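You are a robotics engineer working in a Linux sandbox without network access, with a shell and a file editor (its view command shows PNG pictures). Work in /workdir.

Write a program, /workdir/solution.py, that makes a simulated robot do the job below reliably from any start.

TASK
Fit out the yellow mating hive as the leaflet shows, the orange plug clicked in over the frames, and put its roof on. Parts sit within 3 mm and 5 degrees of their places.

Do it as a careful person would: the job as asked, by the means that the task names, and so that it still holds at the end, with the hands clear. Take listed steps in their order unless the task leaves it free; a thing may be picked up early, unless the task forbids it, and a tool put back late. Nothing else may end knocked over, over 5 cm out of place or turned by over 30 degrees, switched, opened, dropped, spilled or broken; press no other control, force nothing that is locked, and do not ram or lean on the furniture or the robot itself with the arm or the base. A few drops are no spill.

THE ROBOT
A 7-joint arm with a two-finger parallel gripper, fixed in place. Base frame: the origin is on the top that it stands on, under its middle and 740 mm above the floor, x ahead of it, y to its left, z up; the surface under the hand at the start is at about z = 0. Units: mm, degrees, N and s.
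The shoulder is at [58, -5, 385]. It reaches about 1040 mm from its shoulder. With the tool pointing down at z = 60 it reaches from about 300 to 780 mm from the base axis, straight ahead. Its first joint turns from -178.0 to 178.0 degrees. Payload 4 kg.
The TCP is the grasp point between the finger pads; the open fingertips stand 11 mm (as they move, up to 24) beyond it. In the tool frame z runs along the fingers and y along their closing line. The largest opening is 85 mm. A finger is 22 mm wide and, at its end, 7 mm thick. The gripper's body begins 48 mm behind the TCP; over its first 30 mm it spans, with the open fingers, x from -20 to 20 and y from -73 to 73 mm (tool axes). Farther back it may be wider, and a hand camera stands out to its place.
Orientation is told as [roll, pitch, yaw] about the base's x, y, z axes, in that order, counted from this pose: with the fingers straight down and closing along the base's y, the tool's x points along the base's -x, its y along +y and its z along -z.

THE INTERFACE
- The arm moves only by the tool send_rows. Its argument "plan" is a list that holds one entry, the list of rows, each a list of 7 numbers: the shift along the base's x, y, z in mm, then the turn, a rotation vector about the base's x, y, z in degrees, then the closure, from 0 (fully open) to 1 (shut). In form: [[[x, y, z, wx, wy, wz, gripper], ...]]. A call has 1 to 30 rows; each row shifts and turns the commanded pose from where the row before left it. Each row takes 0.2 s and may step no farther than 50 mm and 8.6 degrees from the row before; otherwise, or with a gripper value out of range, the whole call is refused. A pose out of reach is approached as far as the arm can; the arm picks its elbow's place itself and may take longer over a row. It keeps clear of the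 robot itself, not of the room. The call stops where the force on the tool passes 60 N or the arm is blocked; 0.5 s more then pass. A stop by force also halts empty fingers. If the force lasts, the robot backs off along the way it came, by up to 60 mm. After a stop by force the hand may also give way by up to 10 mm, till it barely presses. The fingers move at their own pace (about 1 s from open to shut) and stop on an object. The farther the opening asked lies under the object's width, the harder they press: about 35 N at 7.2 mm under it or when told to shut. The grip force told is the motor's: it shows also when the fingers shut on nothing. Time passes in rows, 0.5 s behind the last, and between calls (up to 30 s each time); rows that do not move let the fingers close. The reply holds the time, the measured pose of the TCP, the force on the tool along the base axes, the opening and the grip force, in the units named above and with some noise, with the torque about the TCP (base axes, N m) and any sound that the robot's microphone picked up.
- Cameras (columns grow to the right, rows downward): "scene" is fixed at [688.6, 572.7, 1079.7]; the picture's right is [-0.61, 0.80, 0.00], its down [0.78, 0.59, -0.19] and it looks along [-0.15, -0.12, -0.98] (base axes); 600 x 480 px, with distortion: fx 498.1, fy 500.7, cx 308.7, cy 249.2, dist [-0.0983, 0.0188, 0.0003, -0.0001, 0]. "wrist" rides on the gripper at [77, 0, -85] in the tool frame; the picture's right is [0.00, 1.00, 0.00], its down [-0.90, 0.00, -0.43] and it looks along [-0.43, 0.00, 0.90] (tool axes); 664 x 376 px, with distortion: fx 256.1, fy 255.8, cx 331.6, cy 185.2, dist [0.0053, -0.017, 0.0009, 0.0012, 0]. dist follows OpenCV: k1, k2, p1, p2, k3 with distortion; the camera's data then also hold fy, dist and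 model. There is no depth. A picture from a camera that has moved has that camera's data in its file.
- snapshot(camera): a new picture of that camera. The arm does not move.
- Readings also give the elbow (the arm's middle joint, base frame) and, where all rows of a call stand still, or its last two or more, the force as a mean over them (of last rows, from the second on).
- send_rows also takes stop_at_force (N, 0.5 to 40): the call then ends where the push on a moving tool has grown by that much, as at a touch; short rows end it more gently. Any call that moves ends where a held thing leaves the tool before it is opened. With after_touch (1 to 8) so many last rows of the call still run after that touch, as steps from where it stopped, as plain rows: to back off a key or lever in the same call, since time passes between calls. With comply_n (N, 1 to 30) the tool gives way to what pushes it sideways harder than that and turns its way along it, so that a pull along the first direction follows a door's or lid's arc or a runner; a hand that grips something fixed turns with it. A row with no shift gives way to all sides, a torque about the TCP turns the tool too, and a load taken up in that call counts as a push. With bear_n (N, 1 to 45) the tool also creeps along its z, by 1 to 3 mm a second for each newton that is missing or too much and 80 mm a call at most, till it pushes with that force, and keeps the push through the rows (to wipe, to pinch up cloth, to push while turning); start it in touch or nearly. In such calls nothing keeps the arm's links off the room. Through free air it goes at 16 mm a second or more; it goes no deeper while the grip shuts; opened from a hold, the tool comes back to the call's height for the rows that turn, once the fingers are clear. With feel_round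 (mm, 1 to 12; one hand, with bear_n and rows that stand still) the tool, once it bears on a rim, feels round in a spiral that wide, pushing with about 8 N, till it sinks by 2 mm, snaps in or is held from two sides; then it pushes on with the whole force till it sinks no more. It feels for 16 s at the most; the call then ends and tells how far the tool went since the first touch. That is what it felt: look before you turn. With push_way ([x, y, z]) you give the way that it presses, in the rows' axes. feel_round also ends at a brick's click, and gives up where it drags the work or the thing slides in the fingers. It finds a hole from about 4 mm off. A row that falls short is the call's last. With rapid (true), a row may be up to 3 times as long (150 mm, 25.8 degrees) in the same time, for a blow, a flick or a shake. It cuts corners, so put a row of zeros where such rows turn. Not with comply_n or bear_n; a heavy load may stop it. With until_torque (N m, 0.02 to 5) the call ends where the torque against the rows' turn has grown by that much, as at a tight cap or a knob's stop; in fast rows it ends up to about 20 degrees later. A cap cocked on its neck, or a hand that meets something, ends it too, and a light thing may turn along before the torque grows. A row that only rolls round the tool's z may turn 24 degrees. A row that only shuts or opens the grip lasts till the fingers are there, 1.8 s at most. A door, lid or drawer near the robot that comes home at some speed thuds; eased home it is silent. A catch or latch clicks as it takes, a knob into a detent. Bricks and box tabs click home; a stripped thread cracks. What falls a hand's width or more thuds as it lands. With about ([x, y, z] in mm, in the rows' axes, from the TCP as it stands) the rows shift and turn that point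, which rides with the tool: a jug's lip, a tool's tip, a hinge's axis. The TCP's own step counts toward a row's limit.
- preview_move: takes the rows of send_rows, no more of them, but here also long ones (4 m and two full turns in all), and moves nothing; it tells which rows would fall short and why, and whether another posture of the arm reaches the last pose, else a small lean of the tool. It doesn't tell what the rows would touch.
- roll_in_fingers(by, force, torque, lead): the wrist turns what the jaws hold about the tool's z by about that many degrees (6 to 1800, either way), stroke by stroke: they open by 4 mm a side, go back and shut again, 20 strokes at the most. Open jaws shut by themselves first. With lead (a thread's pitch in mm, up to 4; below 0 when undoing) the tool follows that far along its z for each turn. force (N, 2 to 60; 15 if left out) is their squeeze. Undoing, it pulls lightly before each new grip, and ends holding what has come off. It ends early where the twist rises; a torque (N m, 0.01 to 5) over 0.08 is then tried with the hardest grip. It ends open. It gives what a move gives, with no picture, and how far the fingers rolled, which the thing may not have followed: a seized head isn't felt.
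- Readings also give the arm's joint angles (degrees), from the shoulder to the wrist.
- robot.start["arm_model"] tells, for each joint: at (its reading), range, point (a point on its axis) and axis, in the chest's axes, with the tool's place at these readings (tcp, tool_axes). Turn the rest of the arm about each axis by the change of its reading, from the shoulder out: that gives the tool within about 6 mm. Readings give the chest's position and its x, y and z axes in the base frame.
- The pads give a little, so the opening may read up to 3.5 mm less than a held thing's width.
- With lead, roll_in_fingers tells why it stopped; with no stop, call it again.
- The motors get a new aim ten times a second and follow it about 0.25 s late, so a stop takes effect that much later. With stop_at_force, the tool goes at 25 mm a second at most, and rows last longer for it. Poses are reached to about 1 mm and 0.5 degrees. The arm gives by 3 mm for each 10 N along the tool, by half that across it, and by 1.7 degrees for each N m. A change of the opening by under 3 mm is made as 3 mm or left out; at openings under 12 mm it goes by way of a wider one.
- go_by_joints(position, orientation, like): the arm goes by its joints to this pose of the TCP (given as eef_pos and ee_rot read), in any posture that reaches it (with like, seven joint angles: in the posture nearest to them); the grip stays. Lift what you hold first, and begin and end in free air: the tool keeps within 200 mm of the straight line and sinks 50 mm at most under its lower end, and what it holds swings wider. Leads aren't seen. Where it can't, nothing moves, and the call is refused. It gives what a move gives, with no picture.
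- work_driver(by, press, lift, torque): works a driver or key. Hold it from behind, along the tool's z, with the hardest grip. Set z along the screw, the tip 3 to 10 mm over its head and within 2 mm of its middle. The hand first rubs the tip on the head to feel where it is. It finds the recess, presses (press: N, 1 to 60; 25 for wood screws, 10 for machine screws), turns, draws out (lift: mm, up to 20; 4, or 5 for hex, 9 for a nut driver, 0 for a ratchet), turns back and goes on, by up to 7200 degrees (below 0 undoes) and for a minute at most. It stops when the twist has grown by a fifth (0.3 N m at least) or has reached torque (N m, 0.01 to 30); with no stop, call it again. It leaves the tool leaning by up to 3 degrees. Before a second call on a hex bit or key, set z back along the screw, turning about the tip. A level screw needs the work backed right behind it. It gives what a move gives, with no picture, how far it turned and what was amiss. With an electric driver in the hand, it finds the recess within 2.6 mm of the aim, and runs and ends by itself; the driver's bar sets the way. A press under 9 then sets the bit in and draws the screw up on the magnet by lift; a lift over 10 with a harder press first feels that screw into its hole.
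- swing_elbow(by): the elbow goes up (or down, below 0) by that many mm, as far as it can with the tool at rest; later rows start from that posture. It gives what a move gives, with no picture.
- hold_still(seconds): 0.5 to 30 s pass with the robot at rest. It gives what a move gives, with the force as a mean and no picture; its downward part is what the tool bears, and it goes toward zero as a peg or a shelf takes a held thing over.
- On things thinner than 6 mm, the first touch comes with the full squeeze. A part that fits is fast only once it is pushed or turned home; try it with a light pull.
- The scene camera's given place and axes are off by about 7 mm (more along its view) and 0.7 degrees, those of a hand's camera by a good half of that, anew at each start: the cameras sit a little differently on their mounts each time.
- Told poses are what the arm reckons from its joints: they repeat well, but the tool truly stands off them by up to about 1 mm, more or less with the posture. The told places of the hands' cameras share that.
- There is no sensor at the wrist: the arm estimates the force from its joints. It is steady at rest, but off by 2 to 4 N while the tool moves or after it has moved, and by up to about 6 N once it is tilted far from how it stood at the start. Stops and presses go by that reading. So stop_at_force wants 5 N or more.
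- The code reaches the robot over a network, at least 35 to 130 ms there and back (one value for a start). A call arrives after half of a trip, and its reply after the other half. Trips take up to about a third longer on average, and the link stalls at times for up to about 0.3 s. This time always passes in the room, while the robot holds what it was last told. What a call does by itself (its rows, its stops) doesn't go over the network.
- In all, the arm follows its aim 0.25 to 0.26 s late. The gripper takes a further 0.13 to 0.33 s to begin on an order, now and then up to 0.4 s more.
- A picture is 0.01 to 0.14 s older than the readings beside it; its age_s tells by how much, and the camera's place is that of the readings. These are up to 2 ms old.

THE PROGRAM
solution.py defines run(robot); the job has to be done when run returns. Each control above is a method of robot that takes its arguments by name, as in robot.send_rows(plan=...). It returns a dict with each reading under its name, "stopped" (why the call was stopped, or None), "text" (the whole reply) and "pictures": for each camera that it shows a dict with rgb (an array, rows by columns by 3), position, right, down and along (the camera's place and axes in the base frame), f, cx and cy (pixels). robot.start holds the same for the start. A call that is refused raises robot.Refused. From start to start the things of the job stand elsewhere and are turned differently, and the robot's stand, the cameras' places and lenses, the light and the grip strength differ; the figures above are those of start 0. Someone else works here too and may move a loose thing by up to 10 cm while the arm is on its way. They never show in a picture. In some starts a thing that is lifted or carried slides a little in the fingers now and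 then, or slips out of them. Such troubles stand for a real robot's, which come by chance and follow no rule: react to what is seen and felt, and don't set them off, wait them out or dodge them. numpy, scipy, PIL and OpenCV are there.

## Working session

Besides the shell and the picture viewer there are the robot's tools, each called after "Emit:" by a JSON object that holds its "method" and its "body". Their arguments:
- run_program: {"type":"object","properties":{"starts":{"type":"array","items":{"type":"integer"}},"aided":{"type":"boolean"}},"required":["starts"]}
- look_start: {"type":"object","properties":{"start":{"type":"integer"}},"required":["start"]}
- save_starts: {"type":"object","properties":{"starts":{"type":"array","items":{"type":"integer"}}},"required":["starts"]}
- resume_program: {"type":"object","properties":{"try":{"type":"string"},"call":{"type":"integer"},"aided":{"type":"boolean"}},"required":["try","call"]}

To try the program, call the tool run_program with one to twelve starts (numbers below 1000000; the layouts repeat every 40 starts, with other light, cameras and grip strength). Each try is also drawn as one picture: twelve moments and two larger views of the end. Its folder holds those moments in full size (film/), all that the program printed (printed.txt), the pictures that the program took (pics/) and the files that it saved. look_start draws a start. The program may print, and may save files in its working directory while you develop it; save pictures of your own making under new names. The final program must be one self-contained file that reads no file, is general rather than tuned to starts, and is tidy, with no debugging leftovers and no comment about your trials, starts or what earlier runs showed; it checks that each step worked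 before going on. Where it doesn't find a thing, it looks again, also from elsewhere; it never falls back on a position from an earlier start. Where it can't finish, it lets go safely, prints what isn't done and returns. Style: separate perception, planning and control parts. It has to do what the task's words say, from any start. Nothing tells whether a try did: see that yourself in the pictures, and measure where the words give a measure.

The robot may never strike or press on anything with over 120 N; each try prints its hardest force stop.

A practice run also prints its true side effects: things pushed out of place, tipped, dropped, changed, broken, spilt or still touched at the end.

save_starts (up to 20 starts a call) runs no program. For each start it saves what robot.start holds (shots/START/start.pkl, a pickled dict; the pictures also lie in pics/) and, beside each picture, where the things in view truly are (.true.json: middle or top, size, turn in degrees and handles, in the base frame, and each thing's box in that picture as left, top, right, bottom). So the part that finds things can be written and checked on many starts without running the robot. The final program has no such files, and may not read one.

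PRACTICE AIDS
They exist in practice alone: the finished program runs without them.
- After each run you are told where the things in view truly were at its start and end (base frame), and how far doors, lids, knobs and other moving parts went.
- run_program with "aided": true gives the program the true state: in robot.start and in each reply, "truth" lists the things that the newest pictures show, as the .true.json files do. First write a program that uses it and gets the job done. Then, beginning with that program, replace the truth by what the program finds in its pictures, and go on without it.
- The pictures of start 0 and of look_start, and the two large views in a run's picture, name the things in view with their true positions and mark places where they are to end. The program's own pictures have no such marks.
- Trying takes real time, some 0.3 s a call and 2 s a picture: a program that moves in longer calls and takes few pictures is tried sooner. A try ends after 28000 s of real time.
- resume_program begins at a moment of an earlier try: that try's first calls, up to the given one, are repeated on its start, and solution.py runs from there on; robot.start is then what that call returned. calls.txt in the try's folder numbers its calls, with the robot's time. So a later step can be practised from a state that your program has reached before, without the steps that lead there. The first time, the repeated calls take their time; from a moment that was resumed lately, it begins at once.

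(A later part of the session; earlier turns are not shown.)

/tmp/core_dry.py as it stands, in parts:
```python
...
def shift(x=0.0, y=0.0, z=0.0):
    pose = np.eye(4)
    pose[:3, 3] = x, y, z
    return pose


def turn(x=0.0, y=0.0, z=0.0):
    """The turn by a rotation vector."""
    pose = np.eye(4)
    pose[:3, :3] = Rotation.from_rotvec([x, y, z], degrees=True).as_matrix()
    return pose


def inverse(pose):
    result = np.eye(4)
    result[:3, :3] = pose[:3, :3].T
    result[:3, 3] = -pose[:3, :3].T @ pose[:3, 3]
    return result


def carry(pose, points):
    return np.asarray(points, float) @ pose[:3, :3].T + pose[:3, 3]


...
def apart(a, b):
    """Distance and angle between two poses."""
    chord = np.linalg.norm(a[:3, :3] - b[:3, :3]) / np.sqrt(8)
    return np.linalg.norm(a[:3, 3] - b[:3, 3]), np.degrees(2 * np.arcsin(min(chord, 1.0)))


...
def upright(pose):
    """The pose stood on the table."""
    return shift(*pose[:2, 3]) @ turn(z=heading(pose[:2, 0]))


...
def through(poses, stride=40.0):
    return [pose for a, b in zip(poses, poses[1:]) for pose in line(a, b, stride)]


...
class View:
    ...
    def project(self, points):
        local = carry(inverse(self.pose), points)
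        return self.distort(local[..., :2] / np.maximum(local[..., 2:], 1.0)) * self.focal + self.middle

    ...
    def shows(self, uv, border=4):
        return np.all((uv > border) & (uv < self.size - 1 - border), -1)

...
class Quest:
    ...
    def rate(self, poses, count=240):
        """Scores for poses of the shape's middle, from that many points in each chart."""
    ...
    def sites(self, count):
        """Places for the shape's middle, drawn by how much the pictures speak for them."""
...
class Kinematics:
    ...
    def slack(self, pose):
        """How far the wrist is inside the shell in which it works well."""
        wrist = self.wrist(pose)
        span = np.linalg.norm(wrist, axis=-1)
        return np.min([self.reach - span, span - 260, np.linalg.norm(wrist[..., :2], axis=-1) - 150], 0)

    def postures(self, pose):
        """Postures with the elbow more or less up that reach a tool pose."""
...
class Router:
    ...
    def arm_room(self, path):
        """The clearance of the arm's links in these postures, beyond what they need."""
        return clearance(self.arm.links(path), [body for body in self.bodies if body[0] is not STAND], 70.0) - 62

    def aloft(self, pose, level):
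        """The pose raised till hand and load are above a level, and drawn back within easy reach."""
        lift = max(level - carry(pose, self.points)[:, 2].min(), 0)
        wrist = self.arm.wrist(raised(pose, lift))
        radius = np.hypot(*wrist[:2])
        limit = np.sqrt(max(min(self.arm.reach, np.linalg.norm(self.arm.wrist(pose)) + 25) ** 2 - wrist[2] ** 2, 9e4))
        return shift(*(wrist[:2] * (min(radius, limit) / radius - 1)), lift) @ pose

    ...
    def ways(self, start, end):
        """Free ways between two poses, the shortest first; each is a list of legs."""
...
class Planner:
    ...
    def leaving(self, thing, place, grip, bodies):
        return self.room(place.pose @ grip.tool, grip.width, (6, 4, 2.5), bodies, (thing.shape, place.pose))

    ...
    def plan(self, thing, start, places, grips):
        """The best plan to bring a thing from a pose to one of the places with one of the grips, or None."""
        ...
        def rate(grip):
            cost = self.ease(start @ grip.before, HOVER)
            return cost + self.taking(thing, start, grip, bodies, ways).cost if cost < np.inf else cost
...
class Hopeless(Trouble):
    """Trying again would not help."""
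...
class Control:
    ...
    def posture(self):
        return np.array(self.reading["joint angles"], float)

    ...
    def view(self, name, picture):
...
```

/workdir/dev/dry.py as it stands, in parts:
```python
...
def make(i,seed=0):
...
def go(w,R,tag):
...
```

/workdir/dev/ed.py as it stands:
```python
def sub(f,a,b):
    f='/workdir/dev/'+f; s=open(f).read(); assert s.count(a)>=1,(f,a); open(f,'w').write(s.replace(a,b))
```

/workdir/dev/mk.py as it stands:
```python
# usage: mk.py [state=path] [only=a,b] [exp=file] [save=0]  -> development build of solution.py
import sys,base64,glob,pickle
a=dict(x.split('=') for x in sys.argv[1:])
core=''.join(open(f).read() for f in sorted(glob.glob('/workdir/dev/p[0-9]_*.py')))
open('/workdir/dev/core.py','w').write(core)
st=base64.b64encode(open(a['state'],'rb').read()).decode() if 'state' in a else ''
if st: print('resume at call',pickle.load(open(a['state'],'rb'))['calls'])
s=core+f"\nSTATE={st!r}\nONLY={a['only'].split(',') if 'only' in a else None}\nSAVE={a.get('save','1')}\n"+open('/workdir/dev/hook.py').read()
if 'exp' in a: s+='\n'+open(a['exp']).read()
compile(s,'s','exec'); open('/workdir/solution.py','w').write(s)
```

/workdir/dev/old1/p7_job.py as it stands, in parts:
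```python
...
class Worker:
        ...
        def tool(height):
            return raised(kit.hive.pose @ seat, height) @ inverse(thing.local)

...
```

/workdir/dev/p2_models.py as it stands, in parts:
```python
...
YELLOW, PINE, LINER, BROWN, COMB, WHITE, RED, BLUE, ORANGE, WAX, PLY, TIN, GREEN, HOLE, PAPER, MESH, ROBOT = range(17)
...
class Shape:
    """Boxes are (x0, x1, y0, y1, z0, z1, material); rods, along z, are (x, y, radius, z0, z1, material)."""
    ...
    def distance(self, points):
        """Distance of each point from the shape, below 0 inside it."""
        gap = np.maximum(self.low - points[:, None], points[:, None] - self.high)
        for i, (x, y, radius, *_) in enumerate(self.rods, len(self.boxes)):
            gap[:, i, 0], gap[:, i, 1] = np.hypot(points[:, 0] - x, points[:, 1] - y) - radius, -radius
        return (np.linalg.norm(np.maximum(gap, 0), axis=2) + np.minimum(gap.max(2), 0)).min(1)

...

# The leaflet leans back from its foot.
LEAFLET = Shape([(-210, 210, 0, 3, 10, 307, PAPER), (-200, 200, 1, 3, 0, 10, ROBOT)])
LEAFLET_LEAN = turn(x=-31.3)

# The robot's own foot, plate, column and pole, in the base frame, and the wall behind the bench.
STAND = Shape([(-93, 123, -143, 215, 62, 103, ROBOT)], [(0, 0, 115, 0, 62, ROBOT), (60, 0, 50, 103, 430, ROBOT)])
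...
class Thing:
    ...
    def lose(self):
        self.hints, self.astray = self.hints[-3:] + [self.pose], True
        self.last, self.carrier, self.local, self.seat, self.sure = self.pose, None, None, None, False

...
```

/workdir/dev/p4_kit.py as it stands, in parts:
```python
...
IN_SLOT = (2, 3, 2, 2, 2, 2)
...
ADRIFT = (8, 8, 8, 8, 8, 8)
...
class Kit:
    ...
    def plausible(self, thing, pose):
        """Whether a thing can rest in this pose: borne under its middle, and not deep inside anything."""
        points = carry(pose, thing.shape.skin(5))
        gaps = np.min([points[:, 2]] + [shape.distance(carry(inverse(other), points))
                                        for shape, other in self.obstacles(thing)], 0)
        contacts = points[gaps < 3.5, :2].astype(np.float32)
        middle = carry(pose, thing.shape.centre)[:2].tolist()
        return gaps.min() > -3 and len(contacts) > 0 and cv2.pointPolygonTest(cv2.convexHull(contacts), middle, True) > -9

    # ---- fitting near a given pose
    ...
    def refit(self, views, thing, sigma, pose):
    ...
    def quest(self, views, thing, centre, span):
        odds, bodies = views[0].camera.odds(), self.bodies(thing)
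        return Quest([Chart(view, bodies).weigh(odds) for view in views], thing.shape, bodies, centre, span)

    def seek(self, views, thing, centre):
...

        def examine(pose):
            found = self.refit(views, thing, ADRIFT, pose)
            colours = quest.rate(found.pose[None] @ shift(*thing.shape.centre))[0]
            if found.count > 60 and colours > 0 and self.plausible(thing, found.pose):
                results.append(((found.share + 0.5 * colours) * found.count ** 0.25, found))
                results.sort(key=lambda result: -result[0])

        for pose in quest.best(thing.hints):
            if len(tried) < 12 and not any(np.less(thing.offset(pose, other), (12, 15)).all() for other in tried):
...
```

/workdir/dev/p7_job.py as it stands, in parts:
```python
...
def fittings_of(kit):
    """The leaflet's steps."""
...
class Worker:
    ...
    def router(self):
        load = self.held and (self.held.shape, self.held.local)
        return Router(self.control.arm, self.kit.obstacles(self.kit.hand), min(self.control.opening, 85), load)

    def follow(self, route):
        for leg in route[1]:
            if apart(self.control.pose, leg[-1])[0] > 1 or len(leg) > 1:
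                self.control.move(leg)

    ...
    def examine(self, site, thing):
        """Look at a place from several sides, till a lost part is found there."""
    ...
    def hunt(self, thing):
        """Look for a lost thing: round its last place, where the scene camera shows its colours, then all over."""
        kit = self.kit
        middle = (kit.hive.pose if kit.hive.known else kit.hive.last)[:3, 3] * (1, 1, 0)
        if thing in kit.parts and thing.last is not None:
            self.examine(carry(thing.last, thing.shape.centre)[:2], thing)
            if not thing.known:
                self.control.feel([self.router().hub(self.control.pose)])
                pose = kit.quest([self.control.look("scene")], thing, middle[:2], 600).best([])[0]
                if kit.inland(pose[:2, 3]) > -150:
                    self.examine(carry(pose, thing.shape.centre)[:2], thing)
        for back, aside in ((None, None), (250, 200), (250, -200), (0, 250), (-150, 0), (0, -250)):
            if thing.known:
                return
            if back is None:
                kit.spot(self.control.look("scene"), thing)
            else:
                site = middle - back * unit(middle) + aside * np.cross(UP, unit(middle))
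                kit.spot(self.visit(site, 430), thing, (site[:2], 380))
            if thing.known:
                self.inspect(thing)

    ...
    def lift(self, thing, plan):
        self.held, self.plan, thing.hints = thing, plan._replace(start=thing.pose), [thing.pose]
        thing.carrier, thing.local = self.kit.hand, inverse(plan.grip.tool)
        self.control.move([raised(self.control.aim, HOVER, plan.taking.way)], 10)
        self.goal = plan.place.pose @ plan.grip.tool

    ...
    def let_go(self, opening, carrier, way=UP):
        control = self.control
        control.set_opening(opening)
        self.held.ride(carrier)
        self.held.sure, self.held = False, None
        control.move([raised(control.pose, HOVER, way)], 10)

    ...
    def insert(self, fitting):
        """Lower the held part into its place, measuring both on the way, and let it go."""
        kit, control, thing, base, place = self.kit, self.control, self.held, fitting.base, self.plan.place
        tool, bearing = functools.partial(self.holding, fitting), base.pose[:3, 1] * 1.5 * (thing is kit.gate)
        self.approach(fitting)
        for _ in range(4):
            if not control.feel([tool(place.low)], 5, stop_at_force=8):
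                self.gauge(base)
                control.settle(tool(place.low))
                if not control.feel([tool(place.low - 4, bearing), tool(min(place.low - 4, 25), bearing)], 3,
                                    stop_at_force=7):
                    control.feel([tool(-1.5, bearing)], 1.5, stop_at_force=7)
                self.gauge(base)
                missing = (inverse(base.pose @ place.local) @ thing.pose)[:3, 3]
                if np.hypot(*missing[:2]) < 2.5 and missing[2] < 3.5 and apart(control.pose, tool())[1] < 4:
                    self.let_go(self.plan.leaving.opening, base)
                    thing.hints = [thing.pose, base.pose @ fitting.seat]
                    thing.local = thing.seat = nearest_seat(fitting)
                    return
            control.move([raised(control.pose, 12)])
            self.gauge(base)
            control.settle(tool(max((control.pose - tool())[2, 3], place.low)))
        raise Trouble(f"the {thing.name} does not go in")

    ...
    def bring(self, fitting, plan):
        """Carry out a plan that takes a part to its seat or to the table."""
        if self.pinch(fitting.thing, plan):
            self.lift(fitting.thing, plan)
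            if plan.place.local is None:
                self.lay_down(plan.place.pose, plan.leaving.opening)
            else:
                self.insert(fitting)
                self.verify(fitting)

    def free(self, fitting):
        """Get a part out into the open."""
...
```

View /workdir/view/a.png

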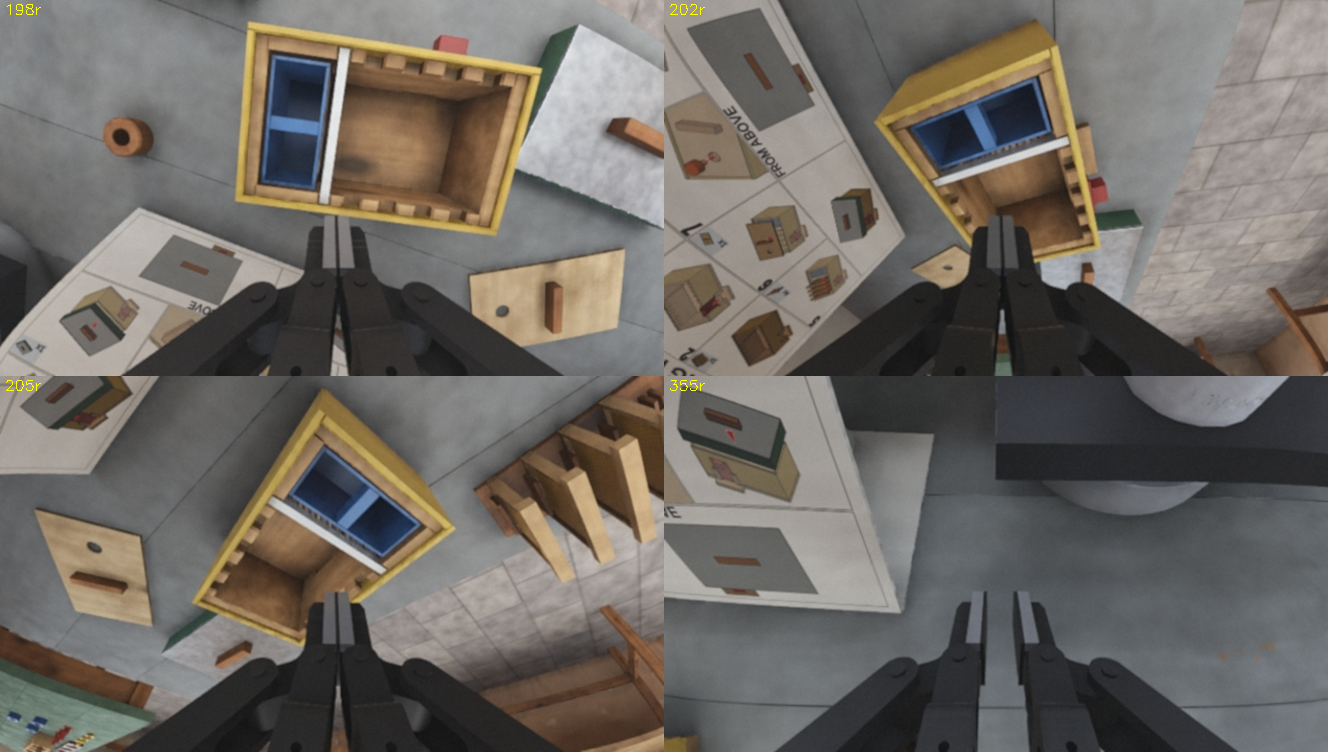

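```bash
cd /workdir/dev; export OMP_NUM_THREADS=1; python - <<'E'
from ed import sub
sub('p2_models.py','''        self.hints, self.astray = self.hints[-3:] + [self.pose], True
''','''        self.hints, self.astray = self.hints + [self.pose], True
''')
sub('p2_models.py','''# The leaflet leans back from its foot.
''','''# The leaflet leans back from its foot; nothing is sought in the space under it.
''')
sub('p2_models.py','''LEAFLET_LEAN = turn(x=-31.3)
''','''LEAFLET_LEAN = turn(x=-31.3)
UNDER_LEAFLET = Shape([(-215, 215, 15, 200, 0, 25, ROBOT)])
''')
sub('p4_kit.py','''        contacts = points[gaps < 3.5, :2].astype(np.float32)
        middle = carry(pose, thing.shape.centre)[:2].tolist()
        return gaps.min() > -3 and len(contacts) > 0 and cv2.pointPolygonTest(cv2.convexHull(contacts), middle, True) > -9
''','''        contacts, middle = points[gaps < 3.5, :2].astype(np.float32), carry(pose, [thing.shape.centre])
        if self.leaflet.known and UNDER_LEAFLET.distance(carry(inverse(upright(self.leaflet.pose)), middle)) < 0:
            return False
        return gaps.min() > -3 and len(contacts) > 0 \\
            and cv2.pointPolygonTest(cv2.convexHull(contacts), middle[0, :2].tolist(), True) > -9
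''')
sub('p4_kit.py','''        def examine(pose):
            found = self.refit(views, thing, ADRIFT, pose)
            colours = quest.rate(found.pose[None] @ shift(*thing.shape.centre))[0]
            if found.count > 60 and colours > 0 and self.plausible(thing, found.pose):
                results.append(((found.share + 0.5 * colours) * found.count ** 0.25, found))
                results.sort(key=lambda result: -result[0])

''','''        def examine(pose, sigma=ADRIFT):
            found = self.refit(views, thing, sigma, pose)
            colours = quest.rate(found.pose[None] @ shift(*thing.shape.centre))[0]
            framed = sum(view.shows(view.project(carry(found.pose, thing.shape.centre)), 10) for view in views)
            if found.count > 60 and framed > 1 and colours > 0 and self.plausible(thing, found.pose):
                results.append(((found.share + 0.5 * colours) * found.count ** 0.25, found))
                results.sort(key=lambda result: -result[0])

        for hint in thing.hints:
            examine(hint, IN_SLOT)
''')
sub('p7_job.py','''            self.examine(carry(thing.last, thing.shape.centre)[:2], thing)
            if not thing.known:
''','''            sites = []
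            for pose in thing.hints[::-1]:
                site = carry(pose, thing.shape.centre)[:2]
                if not thing.known and all(np.linalg.norm(site - other) > 150 for other in sites):
                    sites.append(site)
                    self.examine(site, thing)
            if not thing.known:
''')
sub('p7_job.py','''            self.lift(fitting.thing, plan)
''','''            fitting.thing.hints = [fitting.thing.pose, fitting.base.pose @ fitting.seat]
            self.lift(fitting.thing, plan)
''')
sub('p7_job.py','''        self.held, self.plan, thing.hints = thing, plan._replace(start=thing.pose), [thing.pose]
''','''        self.held, self.plan = thing, plan._replace(start=thing.pose)
''')
sub('p7_job.py','''                missing = (inverse(base.pose @ place.local) @ thing.pose)[:3, 3]
                if np.hypot(*missing[:2]) < 2.5 and missing[2] < 3.5 and apart(control.pose, tool())[1] < 4:
                    self.let_go(self.plan.leaving.opening, base)
                    thing.hints = [thing.pose, base.pose @ fitting.seat]
''','''                missing = (control.pose - tool())[:3, 3]
                if np.hypot(*missing[:2]) < 2.5 and missing[2] < 3.5 and apart(control.pose, tool())[1] < 4:
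                    self.let_go(self.plan.leaving.opening, base)
                    thing.hints.append(thing.pose)
''')
E
cat > t38.py <<'E'
from dry import *
i=int(sys.argv[1]); w,R=make(i); tta=Worker.travel_to_any
def f(s,goals):
    try: return tta(s,goals)
    except Trouble:
        c=s.control; r=s.router(); end,onward=goals[0]
        print([x.name for x in traceback.extract_stack()[-5:-1]],c.posture.round(),c.pose[:3,3].round(),'->',end[:3,3].round(),end[:3,2].round(2),len(goals),len(onward),'free',round(r.free([end])),round(c.arm.slack(end)), 'aloft',r.aloft(c.pose,250)[2,3]-c.pose[2,3])
        for hub in (r.hub(end),c.pose):
            P=c.arm.postures(hub); ok=[p for p in P if r.arm_room(p[None])>5]; ways=list(itertools.islice(r.ways(hub,end),6)); print('  hub',hub[:3,3].round(),len(P),len(ok),'ways',len(ways))
            if ways and ok:
                ps=sum(ways[0],[]); n=len(ps); ps+=through([end,*onward]); paths,sound=c.arm.follow(np.array(ok),ps); print('     ',n,len(ps),paths.shape[1],sound.sum(),[round(r.arm_room(p)) for p in paths[sound]])
        raise Hopeless('x')
Worker.travel_to_any=f
if sys.argv[2]=='plug':
    for x in fittings_of(w.kit)[:-2]: x.thing.carrier,x.thing.local,x.thing.sure=x.base,x.seat,True
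go(w,R,i)
E
python mk.py; (python t38.py 13 plug; python t38.py 16 plug) > /tmp/a.txt & (python t38.py 33 g; python t38.py 31 g) > /tmp/b.txt; wait; cat /tmp/a.txt /tmp/b.txt | cut -c1-250
```

```text
['bring', 'pinch', 'pinch', 'travel'] [-20.  18. -43. 110.  -1.  49.  59.] [416. 171. 324.] -> [470. 245. 103.] [-0.02  0.17 -0.98] 1 15 free 25 199 aloft 0.0
  hub [417. 221. 363.] 17 11 ways 6
      9 26 27 7 [-13, -66, 8, 8, 8, 8, -12]
  hub [416. 171. 324.] 17 10 ways 6
      11 28 29 6 [-13, 8, 8, 8, 8, -13]
13 [30s]  |plug FAIL x []
['bring', 'pinch', 'pinch', 'travel'] [  89.   15.   19.   97.   -5.   68. -109.] [167. 388. 362.] -> [180. 413.  96.] [ 0.71  0.5  -0.5 ] 1 37 free 25 48 aloft 0.0
  hub [136. 527. 360.] 15 7 ways 6
      9 77 78 4 [-80, 4, 4, 4]
  hub [167. 388. 362.] 17 11 ways 6
      22 90 91 4 [4, 4, 4, 4]
16 [11s]  |plug FAIL x []
['bring', 'pinch', 'pinch', 'travel'] [  7.  31.  -3.  75.  17.  75. -95.] [587.   6. 359.] -> [689.   5.  97.] [ 0.   -0.65 -0.76] 1 31 free 25 64 aloft 0.0
  hub [554. -39. 360.] 15 15 ways 6
      10 68 69 5 [8, 8, 8, 8, 8]
  hub [587.   6. 359.] 17 17 ways 6
      29 87 88 6 [8, 8, 8, 8, 8, 8]
33 [13s]  |gate FAIL x ['stage']
['bring', 'pinch', 'pinch', 'travel'] [  12.   19.  -19.  102. -160.  -88.   24.] [343.  40. 360.] -> [324.   8.  97.] [-0.22 -0.61 -0.76] 1 39 free 25 131 aloft 0.0
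  hub [335.  15. 360.] 11 11 ways 6
      9 52 53 8 [8, 8, 8, 8, 8, 8, 8, 8]
  hub [343.  40. 360.] 13 13 ways 6
      27 70 71 2 [8, 8]
31 [54s]  |gate FAIL x ['shunt', 'stage']
```

```bash
cd /workdir/dev; wc -l p[0-9]_*.py; cat p5_planning.py
```

```text
   124 p1_geometry.py
   280 p2_models.py
   499 p3_vision.py
   390 p4_kit.py
   539 p5_planning.py
   138 p6_control.py
   527 p7_job.py
  2497 total

# =============================================================================
# Planning: the arm's kinematics, clearances, routes and grips
# =============================================================================

class Kinematics:
    """The arm as a chain of turning joints, stored for the upright posture in which all joints read zero."""

    def __init__(self, model, chest):
        self.low, self.high = np.array(model["range"], float).T
        self.points, self.axes = np.array(model["point"]) + chest, unit(np.array(model["axis"], float))
        self.tool = shift(*(np.array(model["tcp"]) + chest))
        self.tool[:3, :3] = Rotation.from_matrix(np.transpose(model["tool_axes"])).as_matrix()
        self.tool, self.points, self.axes = (a[0] for a in self.forward(-np.array([model["at"]])))
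        self.shoulder = np.r_[self.points[0, :2], self.points[1, 2]]
        self.upper, self.fore, self.hand = np.diff([self.shoulder[2], self.points[3, 2], self.points[5, 2], self.tool[2, 3]])
        self.reach = self.upper + self.fore - 7

    def forward(self, postures):
        """Tool poses, and the points and axes of the joints, for an array of postures."""
        angle = np.radians(postures)[:, :, None, None]
        frame, points, axes = np.tile(np.eye(4), (len(postures), 1, 1)), [], []
        for i, (point, axis) in enumerate(zip(self.points, self.axes)):
            points.append(frame[:, :3, :3] @ point + frame[:, :3, 3])
            axes.append(frame[:, :3, :3] @ axis)
            cross = np.cross(np.eye(3), axis)
            frame[:, :3, :3] = frame[:, :3, :3] @ (np.eye(3) + np.sin(angle[:, i]) * cross + (1 - np.cos(angle[:, i])) * cross @ cross)
            frame[:, :3, 3] = points[-1] - frame[:, :3, :3] @ point
        return frame @ self.tool, np.stack(points, 1), np.stack(axes, 1)

    def approach(self, postures, pose, rounds):
        """The postures after least joint motion towards a tool pose, and whether they got there."""
        for _ in range(rounds):
            tool, points, axes = self.forward(postures)
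            jacobian = np.concatenate([np.cross(axes, tool[:, None, :3, 3] - points) / 300, axes], 2)
            twist = np.cross(tool[:, :3, :3], pose[:3, :3], axisa=1, axisb=0).sum(1) / 2
            error = np.hstack([(pose[:3, 3] - tool[:, :3, 3]) / 300, twist])[..., None]
            step = jacobian @ np.linalg.solve(jacobian.transpose(0, 2, 1) @ jacobian + 1e-4 * np.eye(6), error)
            postures = postures + np.degrees(step[..., 0])
        return postures, np.linalg.norm(error, axis=(1, 2)) < 0.01

    def wrist(self, pose):
        return pose[..., :3, 3] - self.hand * pose[..., :3, 2] - self.shoulder

    def slack(self, pose):
        """How far the wrist is inside the shell in which it works well."""
        wrist = self.wrist(pose)
        span = np.linalg.norm(wrist, axis=-1)
        return np.min([self.reach - span, span - 260, np.linalg.norm(wrist[..., :2], axis=-1) - 150], 0)

    def postures(self, pose):
        """Postures with the elbow more or less up that reach a tool pose."""
        if self.slack(pose) < 0:
            return np.zeros((0, 7))
        wrist = self.wrist(pose)
        span, way = np.linalg.norm(wrist), unit(wrist)
        up, swing = unit(UP - way[2] * way), np.radians(np.arange(-60, 61, 15))[:, None]
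        cosine = (self.upper ** 2 + span ** 2 - self.fore ** 2) / (2 * self.upper * span)
        upper = cosine * way + np.sqrt(1 - cosine ** 2) * (np.cos(swing) * up + np.sin(swing) * np.cross(way, up))
        fore = (wrist - self.upper * upper) / self.fore
        hinge = unit(np.cross(upper, fore))
        upper_axes, fore_axes = (np.stack([np.cross(hinge, link), hinge, link], 2) for link in (upper, fore))
        with warnings.catch_warnings():
            warnings.simplefilter("ignore")
            first = Rotation.from_matrix(upper_axes).as_euler("ZYZ", degrees=True) * (1, 1, -1)
            bend = fore_axes.transpose(0, 2, 1) @ pose[:3, :3] @ self.tool[:3, :3].T
            last = Rotation.from_matrix(bend).as_euler("ZYZ", degrees=True) * (-1, 1, -1)
        elbow = np.degrees(np.arccos(np.sum(upper * fore, 1)))[:, None]
        postures = np.vstack([np.hstack([first, elbow, c]) for c in (last, last * (1, -1, 1) + (180, 0, 180))])
        postures, reached = self.approach(postures, pose, 4)
        postures = (postures + 180) % 360 - 180
        return postures[reached & (self.margin(postures) > 0)]

    def margin(self, postures):
        """Degrees to spare before a joint comes too near its limit."""
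        return np.minimum(postures - self.low, self.high - postures).min(-1) - 5

    def follow(self, postures, poses):
        """How postures change along a path of tool poses, as (paths, sound); the arm moves its joints least."""
        paths, sound = [postures], np.ones(len(postures), bool)
        for pose in poses:
            postures, reached = self.approach(postures, pose, 3)
            allowed = np.minimum(self.margin(paths[0]) - 0.5, 0)
            sound &= reached & (self.margin(postures) > allowed) & (np.abs(postures - paths[-1]).max(1) < 25)
            paths.append(postures)
            if not sound.any():
                break
        return np.stack(paths, 1), sound

    def strain(self, paths):
        """A cost for paths of postures that come near limits or swing the elbow far aside."""
        return (np.maximum(25 - self.margin(paths), 0) ** 2 / 150 + (paths[..., 2] / 60) ** 2).max(-1)

    def links(self, postures):
        """Points along the middle of the arm, from the upper arm to the hand."""
        tool, points, _ = self.forward(postures)
        knots = [(points[:, 1] + points[:, 3]) / 2, points[:, 3], points[:, 5], tool[:, :3, 3] - 190 * tool[:, :3, 2]]
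        return np.vstack([a + (b - a) * part for a, b in zip(knots, knots[1:]) for part in np.linspace(0, 1, 7)])

    def bodies(self, posture):
        """The links as rods."""
        tool, points, _ = (a[0] for a in self.forward(np.array([posture])))
        knots, result = [points[1], points[3], points[5], tool[:3, 3] - 150 * tool[:3, 2]], []
        for a, b in zip(knots, knots[1:]):
            way = unit(b - a)
            pose = shift(*a) @ turn(*unit(np.cross(UP, way)) * np.degrees(np.arccos(way[2])))
            result.append((Shape(rods=[(0, 0, 52, -45, np.linalg.norm(b - a) + 20, ROBOT)]), pose))
        return result


def hand_clearance(tool, opening, bodies, enough=8.0):
    """The clearance of the hand; the palm, which is known less well, needs 4 mm more than the fingers."""
    fingers = clearance(carry(tool, finger_shape(round(opening)).skin(4)), bodies, enough)
    if fingers < 0:
        return fingers
    return min(fingers, clearance(carry(tool, palm_shape(round(opening)).skin(12)), bodies, enough + 4) - 4)


class Router:
    """Finds ways for the hand, and for what it holds, among the things."""

    def __init__(self, kinematics, bodies, opening, load=None):
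        self.arm, self.bodies = kinematics, bodies
        parts = [finger_shape(round(opening)).skin(12), palm_shape(round(opening)).skin(25)]
        self.points = np.vstack(parts + ([] if load is None else [carry(load[1], load[0].skin(15))]))

    def free(self, poses, enough=25.0):
        return min(clearance(carry(pose, self.points), self.bodies, enough) for pose in poses)

    def arm_room(self, path):
        """The clearance of the arm's links in these postures, beyond what they need."""
        return clearance(self.arm.links(path), [body for body in self.bodies if body[0] is not STAND], 70.0) - 62

    def aloft(self, pose, level):
        """The pose raised till hand and load are above a level, and drawn back within easy reach."""
        lift = max(level - carry(pose, self.points)[:, 2].min(), 0)
        wrist = self.arm.wrist(raised(pose, lift))
        radius = np.hypot(*wrist[:2])
        limit = np.sqrt(max(min(self.arm.reach, np.linalg.norm(self.arm.wrist(pose)) + 25) ** 2 - wrist[2] ** 2, 9e4))
        return shift(*(wrist[:2] * (min(radius, limit) / radius - 1)), lift) @ pose

    def sweep(self, a, b, extra_turn):
        """Poses from a to b with the wrist circling the shoulder, and the hand turning about the vertical."""
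        x, y, z, w = Rotation.from_matrix(b[:3, :3] @ a[:3, :3].T).as_quat()
        spin = (np.degrees(2 * np.arctan2(z, w)) + 180) % 360 - 180
        spin -= 360 * np.sign(spin) * extra_turn
        lean = rotvec(turn(z=-spin) @ b @ inverse(a))
        start, end = (np.array([np.hypot(*self.arm.wrist(pose)[:2]), heading(self.arm.wrist(pose)), pose[2, 3]]) for pose in (a, b))
        way = end - start
        angle = np.hypot(spin, np.linalg.norm(lean))
        count = int(max((np.hypot(way[0], way[2]) + 10 * abs(way[1]) + 3 * np.linalg.norm(lean)) / 42, angle / 7.5)) + 1
        poses = [a]
        for part in np.arange(1, count + 1) / count:
            radius, bearing, height = start + way * part
            pose = turn(z=spin * part) @ turn(*lean * part) @ a
            pose[:3, 3] = self.arm.shoulder + carry(turn(z=bearing), (radius, 0, 0)) + self.arm.hand * pose[:3, 2]
            pose[2, 3] = height
            poses.append(pose)
        return through(poses, 47.0)

    def ways(self, start, end):
        """Free ways between two poses, the shortest first; each is a list of legs."""
        ends = [self.free([start]), self.free([end])]
        for level, extra_turn in itertools.product((0, 137, 175, 230, 310), (0, 1)):
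            a, b = self.aloft(start, level), self.aloft(end, level)
            legs = [line(start, a), self.sweep(a, b, extra_turn), line(b, end)]
            if self.free(legs[1]) > (20 if apart(a, b)[0] > 100 else min(20, min(ends) - 2)) \
                    and all(self.free(leg) > min(15, room - 2) for leg, room in zip(legs[::2], ends)):
                yield legs

    def route(self, postures, start, end, onward=()):
        """The best (strain, legs, first posture) by which one of the postures gets to `end` and on from there."""
        options = []
        for legs in itertools.islice(self.ways(start, end), 6):
            poses = sum(legs, []) + through([end, *onward])
            paths, sound = self.arm.follow(postures, poses)
            for path in sorted(paths[sound], key=self.arm.strain)[:3]:
                if self.arm_room(path) > min(self.arm_room(path[:1]) - 3, 0):
                    options.append((self.arm.strain(path) + len(poses) / 40, legs, path[0]))
                    break
            if options and options[-1][0] < 2.5:
                break
        return min(options, key=lambda option: option[0], default=None)

    def hub(self, pose):
        """A pose high over the bench, near the given one, at which the arm may change its posture."""
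        pose = self.aloft(pose, 340)
        wrist = self.arm.wrist(pose)
        radius = np.hypot(*wrist[:2])
        return shift(*(wrist[:2] * (np.clip(radius, 400, 520) / radius - 1))) @ pose

    def plain(self, first, last):
        """Whether turning all joints evenly from one posture to another keeps the tool near its line, and free."""
        path = np.linspace(first, last, 20)
        poses = self.arm.forward(path)[0]
        points = poses[:, :3, 3]
        stray = cdist(points, np.linspace(points[0], points[-1], 20)).min(1).max()
        sinking = points[[0, -1], 2].min() - points[:, 2].min()
        return stray < 180 and sinking < 40 and self.arm.margin(last) > 0 \
            and self.arm_room(path) > min(self.arm_room(path[:1]) - 3, 0) \
            and self.free(poses) > min(self.free(poses[:1]) - 3, 20)

    def stations(self, first, last):
        """Postures after `first`, up to `last`, with plain turns of the joints between them; or None."""
        for count in (2, 3, 5):
            postures = np.linspace(first, last, count)
            poses = self.arm.forward(postures)[0]
            poses[:, :3, 3] = np.linspace(poses[0, :3, 3], poses[-1, :3, 3], count)
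            postures = [self.arm.approach(posture[None], pose, 6)[0][0] for posture, pose in zip(postures, poses)]
            if all(map(self.plain, postures, postures[1:])):
                return postures[1:]
        return None

    def swings(self, posture, hubs, end, onward):
        """Changes of posture after which the arm gets to `end`, as (stations, route from the last of them)."""
        for hub in hubs:
            postures = [other for other in self.arm.postures(hub) if self.arm_room(other[None]) > 5]
            while postures and (route := self.route(np.array(postures), hub, end, onward)):
                stations = self.stations(posture, route[2])
                if stations:
                    yield stations, route
                postures = [other for other in postures if np.abs(other - route[2]).max() > 20]


class Grip:
    """A way to hold a thing: the tool's pose in the thing's frame, before and after the fingers close."""

    PAD = np.stack(np.meshgrid(np.arange(-10, 11, 2.0), [0.0], -np.arange(1, 36, 2.0)), -1).reshape(-1, 3)

    def __init__(self, shape, tip, width, twist):
        self.width, self.twist, self.tool = width, twist, tip @ shift(z=-fingertip(width))
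        touching = np.ones(len(self.PAD), bool)
        for side in (-1, 1):
            inner, outer = (carry(tip, self.PAD + (0, side * (width / 2 + offset), 0)) for offset in (-0.5, 1.0))
            touching &= (shape.distance(inner) < 0) & (shape.distance(outer) > 0)
        self.pinch = carry(tip, self.PAD[touching].mean(0) if touching.any() else np.zeros(3))
        self.cost = 7 / np.sqrt(touching.sum()) + abs(twist) / 8 if touching.sum() > 3 else np.inf
        self.before = turned_about(self.tool, self.pinch, z=twist)
        self.lever = shape.centre - self.pinch

    def poorness(self, *poses):
        """A cost for small pads and for the torque of the thing's weight about the closing line in these poses."""
        return self.cost + max(abs(np.cross(self.lever, pose[2, :3]) @ self.tool[:3, 1]) for pose in poses) / 15


@functools.lru_cache(None)
def grips_at(shape, handle):
    """All grips on a handle in which the hand touches the shape with its pads alone."""
    grips, aside = [], shift(z=1000)
    frame = shift(*handle.point) @ {"x": turn(z=90), "y": turn(), "z": turn(x=90)}[handle.closing] @ TOOL_DOWN
    for slide, tilt, side, bite in itertools.product(handle.slides, handle.tilts, (0, 180), (12, 8, 5, 2, -1, -4)):
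        tip = frame @ shift(x=slide) @ turn(y=tilt) @ turn(z=side) @ shift(z=bite)
        grip = Grip(shape, tip, handle.width, 0)
        if grip.cost < 4 and hand_clearance(aside @ grip.tool, grip.width + 4, [(shape, aside)], 2.0) > 1.2:
            grips += [Grip(shape, tip, handle.width, twist) if twist else grip for twist in handle.twists]
    return grips


def grips_of(shape, handles):
< truncated lines 269-317 >
...     """The room for picking a thing up; a twisted grip also needs room for the thing to turn."""
        for share in (0.5, 1.0) if grip.twist else ():
            turned = start @ turned_about(np.eye(4), grip.pinch, z=share * grip.twist)
            if clearance(carry(turned, thing.shape.skin(15)) + 4 * UP, bodies, 4.0) < 3:
                return Room(np.inf, None, UP)
        margins = (30, 20) if grip.twist else (9, 6, 4, 2.5)
        return self.room(start @ grip.before, grip.width, margins, bodies, (thing.shape, start), ways)

    def leaving(self, thing, place, grip, bodies):
        return self.room(place.pose @ grip.tool, grip.width, (6, 4, 2.5), bodies, (thing.shape, place.pose))

    def ease(self, tools, height):
        """A cost for how near the limits of reach a vertical stroke above each tool pose lies."""
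        slack = np.minimum(self.arm.slack(tools), self.arm.slack(raised(tools, height)))
        cost = 6 / (np.abs(slack) + 6) + 0.8 * (1 + tools[..., 2, 2])
        return np.where((slack < 0) | (tools[..., 2, 2] > -0.3), np.inf, cost)

    def stroke(self, tool, top, router):
        """The postures in which the arm can go down to a tool pose, and up again."""
        paths, sound = self.arm.follow(self.arm.postures(top), through([top, tool, top]))
        return np.array([path[0] for path in paths[sound] if router.arm_room(path) > 0]).reshape(-1, 7)

    def carrying(self, thing, grip, pick, way, place, bodies):
        """A cost for the arm's postures from the pick to the place, and the way if it needs no change of posture."""
        router = Router(self.arm, bodies, grip.width, (thing.shape, inverse(grip.tool)))
        put, hover = place.pose @ grip.tool, raised(pick, HOVER, way)
        postures = self.stroke(pick, hover, router)
        if not len(postures) or not len(self.stroke(put, raised(put, place.entry), router)):
            return np.inf, []
        route = router.route(postures, hover, raised(put, place.entry), [put])
        return (2.5, []) if route is None else (min(route[0] / 4, 2.0), sum(route[1], []) + [put])

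    def plan(self, thing, start, places, grips):
        """The best plan to bring a thing from a pose to one of the places with one of the grips, or None."""
        bodies = self.kit.obstacles(thing)
        costs = np.array([self.ease(place.pose @ np.array([grip.tool for grip in grips]), place.entry) + place.cost
                          for place in places])
        costs += self.ease(start @ np.array([grip.before for grip in grips]), HOVER)
        costs += [grip.poorness(start, places[0].pose) for grip in grips]
        ways, rooms, plans = self.lifts(thing, start, bodies), {}, []
        for index, number in zip(*np.unravel_index(np.argsort(costs, axis=None), costs.shape)):
            cost, grip, place = costs[index, number], grips[number], places[index]
            best = min((plan.cost for plan in plans), default=np.inf)
            if cost + 1.0 >= best or len(plans) > 12:
                break
            taking = rooms[number] = rooms.get(number) or self.taking(thing, start, grip, bodies, ways)
            if cost + taking.cost < best:
                leaving = self.leaving(thing, place, grip, bodies)
                cost += taking.cost + leaving.cost
                if cost < best:
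                    strain, onward = self.carrying(thing, grip, start @ grip.before, taking.way, place, bodies)
                    if strain < np.inf:
                        plans.append(Plan(cost + strain, grip, start, place, taking, leaving, onward))
        return min(plans, key=lambda plan: plan.cost, default=None)

    @staticmethod
    def spread(grips, pose, rate):
        """For each turn of the hand the best grip that `rate` finds usable, with its cost."""
        found = {}
        for grip in sorted(grips, key=lambda grip: grip.poorness(pose)):
            kind = tuple(np.round(grip.before[:3, :3], 2).flat)
            if kind not in found:
                cost = grip.cost + rate(grip)
                found.update({kind: (grip, cost)} if cost < np.inf else {})
        return [grip for grip, _ in found.values()], np.array([cost for _, cost in found.values()])

    def takers(self, thing, handles):
        """A spread of the grips with which a thing can be picked up, and their costs."""
        start, bodies, grips = thing.pose, self.kit.obstacles(thing), grips_of(thing.shape, handles)
        ways = self.lifts(thing, start, bodies)

        def rate(grip):
            cost = self.ease(start @ grip.before, HOVER)
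            return cost + self.taking(thing, start, grip, bodies, ways).cost if cost < np.inf else cost
        return self.spread(grips, start, rate)

    def givers(self, thing, places, grips):
        """A spread of the grips with which a thing can be put in one of the places, and their costs."""
        bodies = self.kit.obstacles(thing)

        def rate(grip):
            eases = [self.ease(place.pose @ grip.tool, place.entry) + place.cost for place in places]
            costs = (eases[i] + self.leaving(thing, places[i], grip, bodies).cost
                     for i in np.argsort(eases)[:5] if eases[i] < np.inf)
            return next((cost for cost in costs if cost < np.inf), np.inf)
        return self.spread([grip for grip in grips if not grip.twist], places[0].pose, rate)

    def lodgings(self, thing, start, rests, hands, gap):
        """Poses on the table, `gap` clear of all else, at which a grip of each of the hands is in easy reach."""
        centre, steps = thing.shape.centre, np.arange(-1000, 1001, 40)
        bodies, skin, margin = self.kit.obstacles(thing), thing.shape.skin(20), 0.5 * thing.shape.radius
        sites = [site for site in carry(start, centre)[:2] + np.array(list(itertools.product(steps, steps)))
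                 if self.kit.inland(site) > margin + 10
                 and clearance(np.array([[*site, 5], [*site, 50]]), bodies, margin, table=False) >= margin]
        turns = [turn(z=yaw) @ shift(*-carry(rest, centre)[:2]) @ rest @ twin
                 for rest in rests for twin in thing.twins for yaw in range(0, 360, 20)]
        poses = (np.array([shift(*site) for site in sites]).reshape(-1, 1, 4, 4) @ np.array(turns)).reshape(-1, 4, 4)
        costs = np.linalg.norm((poses - start)[:, :3] @ np.r_[centre, 1], axis=1) / 500
        costs += np.linalg.norm(rotvec(poses @ inverse(start)), axis=1) / 300
        for grips, cost in hands:
            eases = np.array([self.ease(poses @ grip.tool, HOVER) for grip in grips]) + cost[:, None]
            costs += np.minimum(np.sort(eases, axis=0)[:3], eases.min(0) + 3).mean(0)
        tried = []
        for pose in poses[np.argsort(costs)[:np.isfinite(costs).sum()]]:
            if clearance(carry(pose, skin), bodies, gap, table=False) >= gap \
                    and not any(within(pose, other, 50, 30) for other in tried):
                tried.append(pose)
                yield pose

    def stage(self, thing, places, givers, takers):
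        """A plan that lays a thing down on the table where one of the givers can take it to a place, or None."""
        plans = []
        for pose in itertools.islice(self.lodgings(thing, thing.pose, thing.rests, [takers, givers], 20), 150):
            second = self.plan(thing, pose, places, givers[0])
            first = second and self.plan(thing, thing.pose, [Place(pose)], takers[0])
            if first:
                plans.append(first._replace(cost=first.cost + second.cost))
            if len(plans) >= 5:
                break
        return min(plans, key=lambda plan: plan.cost, default=None)

    def choose(self, fitting, handles):
        """A plan that takes a part to its seat, or else by one of the handles to the table, or None."""
        thing = fitting.thing
        places, grips = self.seats(fitting)
        plan = self.plan(thing, thing.pose, places, grips)
        if plan is None:
            givers, takers = self.givers(thing, places, grips), self.takers(thing, handles)
            plan = self.stage(thing, places, givers, takers) if givers[0] and takers[0] else None
        return plan

    @staticmethod
    def seats(fitting):
        """The places at which a part may be let go, and the grips in which the camera sees it go in."""
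        places = [place._replace(pose=fitting.base.pose @ place.pose, local=place.pose) for place in fitting.places]
        return places, [grip for grip in grips_of(fitting.thing.shape, fitting.thing.handles)
                        if fitting.sight((grip.tool @ WRIST_MOUNT)[:3, 3])]

    def clear_away(self, thing):
        """A plan that lays a thing down in the open, or else sets it down there as it is, or None."""
        start, takers = thing.pose, self.takers(thing, thing.handles + thing.spares)
        attitude = raised(start, -carry(start, thing.shape.skin(6))[:, 2].min())
        for rests, gap in itertools.product((thing.rests, [attitude]), (70, 45, 25)) if takers[0] else ():
            for pose in itertools.islice(self.lodgings(thing, start, rests, [takers], gap), 25):
                plan = not within(pose, start, 60, 40) and self.plan(thing, start, [Place(pose)], takers[0])
                if plan:
                    return plan
        return None

    def rake(self, thing, pose):
        """Tool poses between which the shut fingertips, bearing on a thing, draw it towards the open; or None."""
        bodies, skin, options = self.kit.obstacles(thing), carry(thing.pose, thing.shape.skin(8)) + 3 * UP, []
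        floor = skin * (1, 1, 0) + 20 * UP
        for bearing in range(0, 360, 15):
            way = carry(turn(z=bearing), (1, 0, 0))
            for length in range(10, 161, 10):
                end = thing.centre + length * way
                if clearance(skin + length * way, bodies, 1.0) < 0.5 \
                        or self.kit.inland(end) < min(self.kit.inland(thing.centre) + 0.2 * length, 40):
                    break
                if length >= 40:
                    options.append((length / 8 - clearance(floor + length * way, bodies, 70.0, False), length * way))
        for _, stroke in sorted(options, key=lambda option: option[0])[:12]:
            for lead in (20, 0, 35):
                above = thing.centre + lead * unit(stroke) + 200 * UP
                depth = thing.shape.cast(carry(inverse(thing.pose), above), -thing.pose[None, 2, :3])[0][0]
                for tool in self.pokes(above - depth * UP, pose, bodies)[:8] if depth < np.inf else ():
                    path = through([raised(tool, HOVER), tool, shift(*stroke) @ tool, shift(*stroke + HOVER * UP) @ tool], 15)
                    if all(hand_clearance(raised(step, 5), 0, bodies) > 3 and self.arm.slack(step) > 0 for step in path):
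                        return tool, shift(*stroke) @ tool
        return None

    def drag(self, thing, goal):
        """A plan that slides a thing over the table to a pose, or None."""
        bodies, skin, plans = self.kit.obstacles(thing), thing.shape.skin(12), []
        gaps = [clearance(carry(pose, skin), bodies, 10.0, table=False) for pose in between(thing.pose, goal, 4)]
        if min(gaps) < 6 or self.kit.inland(goal[:2, 3]) < 60:
            return None
        for grip in grips_of(thing.shape, thing.handles):
            pick, put = thing.pose @ grip.tool, goal @ grip.tool
            cost = self.ease(pick, HOVER) + self.ease(put, HOVER) + grip.cost + np.linalg.norm(grip.lever) / 100
            if cost < min((plan.cost for plan in plans), default=np.inf) and hand_clearance(put, 20, bodies) > 5:
                others = [body for body in self.kit.obstacles() if body[0] is not thing.shape]
                room = self.room(pick, grip.width, (5,), others, (thing.shape, thing.pose))
                plans.append(Plan(cost + room.cost, grip, thing.pose, Place(goal), room, room, [put]))
        return min((plan for plan in plans if plan.cost < np.inf), key=lambda plan: plan.cost, default=None)

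    def shunt(self, fitting, home):
        """A plan that slides the hive to a pose near `home` in which a part can be fitted, or None."""
        hive, start, goals, options = self.kit.hive, self.kit.hive.pose, [], []
        seat = inverse(start) @ fitting.base.pose @ fitting.seat
        for distance, bearing, yaw in itertools.product((20, 38), range(0, 360, 45), (0, -12, 12, -23, 23)):
            goal = shift(*carry(turn(z=bearing), (distance, 0, 0))) @ turned_about(home, carry(home, HIVE.centre), z=yaw)
            far = np.linalg.norm(((goal @ seat)[:3, 3] - self.arm.shoulder)[:2])
            goals.append((apart(goal, start) @ np.array([0.01, 0.02]) + max(far - 600, 0) / 25, goal))
        for cost, goal in sorted(goals, key=lambda option: option[0]):
            drag = self.drag(hive, goal)
            hive.pose = goal
            plan = drag and self.choose(fitting, fitting.thing.handles)
            hive.pose = start
            if plan:
                options.append(drag._replace(cost=cost + plan.cost))
            if len(options) >= 5:
                break
        return min(options, key=lambda plan: plan.cost, default=None)

    def vantages(self, target, distance, pose, earlier=()):
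        """Tool poses from which the wrist camera sees a point anew; those near the given pose come first."""
        bodies, options, gaze = self.kit.obstacles(self.kit.hand), [], unit(np.array([-0.25, 0, 1]))
        for yaw, tilt in itertools.product(range(0, 360, 20), (-15, 0, 15, 30, 45)):
            tool = turn(z=yaw) @ turn(y=tilt) @ TOOL_DOWN
            sight = tool[:3, :3] @ gaze
            tool[:3, 3] = target - distance * sight - tool[:3, :3] @ WRIST_MOUNT[:3, 3]
            if self.arm.slack(tool) > 5:
                beam = target - np.linspace(0.3, 1, 20)[:, None] * distance * sight
                cost = apart(tool, pose)[1] / 150 + 3 * (1 + sight[2]) + 20 / self.arm.slack(tool)
                cost += sum(2 * (apart(tool, other)[1] < 55) + 2 * (other[:3, :3] @ gaze @ sight > 0.92)
                            for other in earlier)
                options.append((cost + 2 * (clearance(beam, bodies, 25.0) < 20), tool))
        options.sort(key=lambda option: option[0])
        return [tool for _, tool in options if hand_clearance(tool, 85, bodies, 30.0) >= 25]

    def pokes(self, point, pose, bodies):
        """Tool poses in which the shut fingertips bear on a point from above; the easiest come first."""
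        options = []
        for yaw, tilt in itertools.product(range(0, 360, 20), range(-40, 41, 10)):
            edge = shift(-11 * np.sign(tilt), 0, -fingertip(0))
            tool = shift(*point) @ turn(z=yaw) @ TOOL_DOWN @ turn(y=-tilt) @ edge
            cost = self.ease(tool, 40) + abs(tilt) / 20 + apart(tool, pose)[1] / 200
            if cost < np.inf and hand_clearance(raised(tool, 5), 0, bodies) > 3:
                options.append((cost, tool))
        return [tool for _, tool in sorted(options, key=lambda option: option[0])]
```

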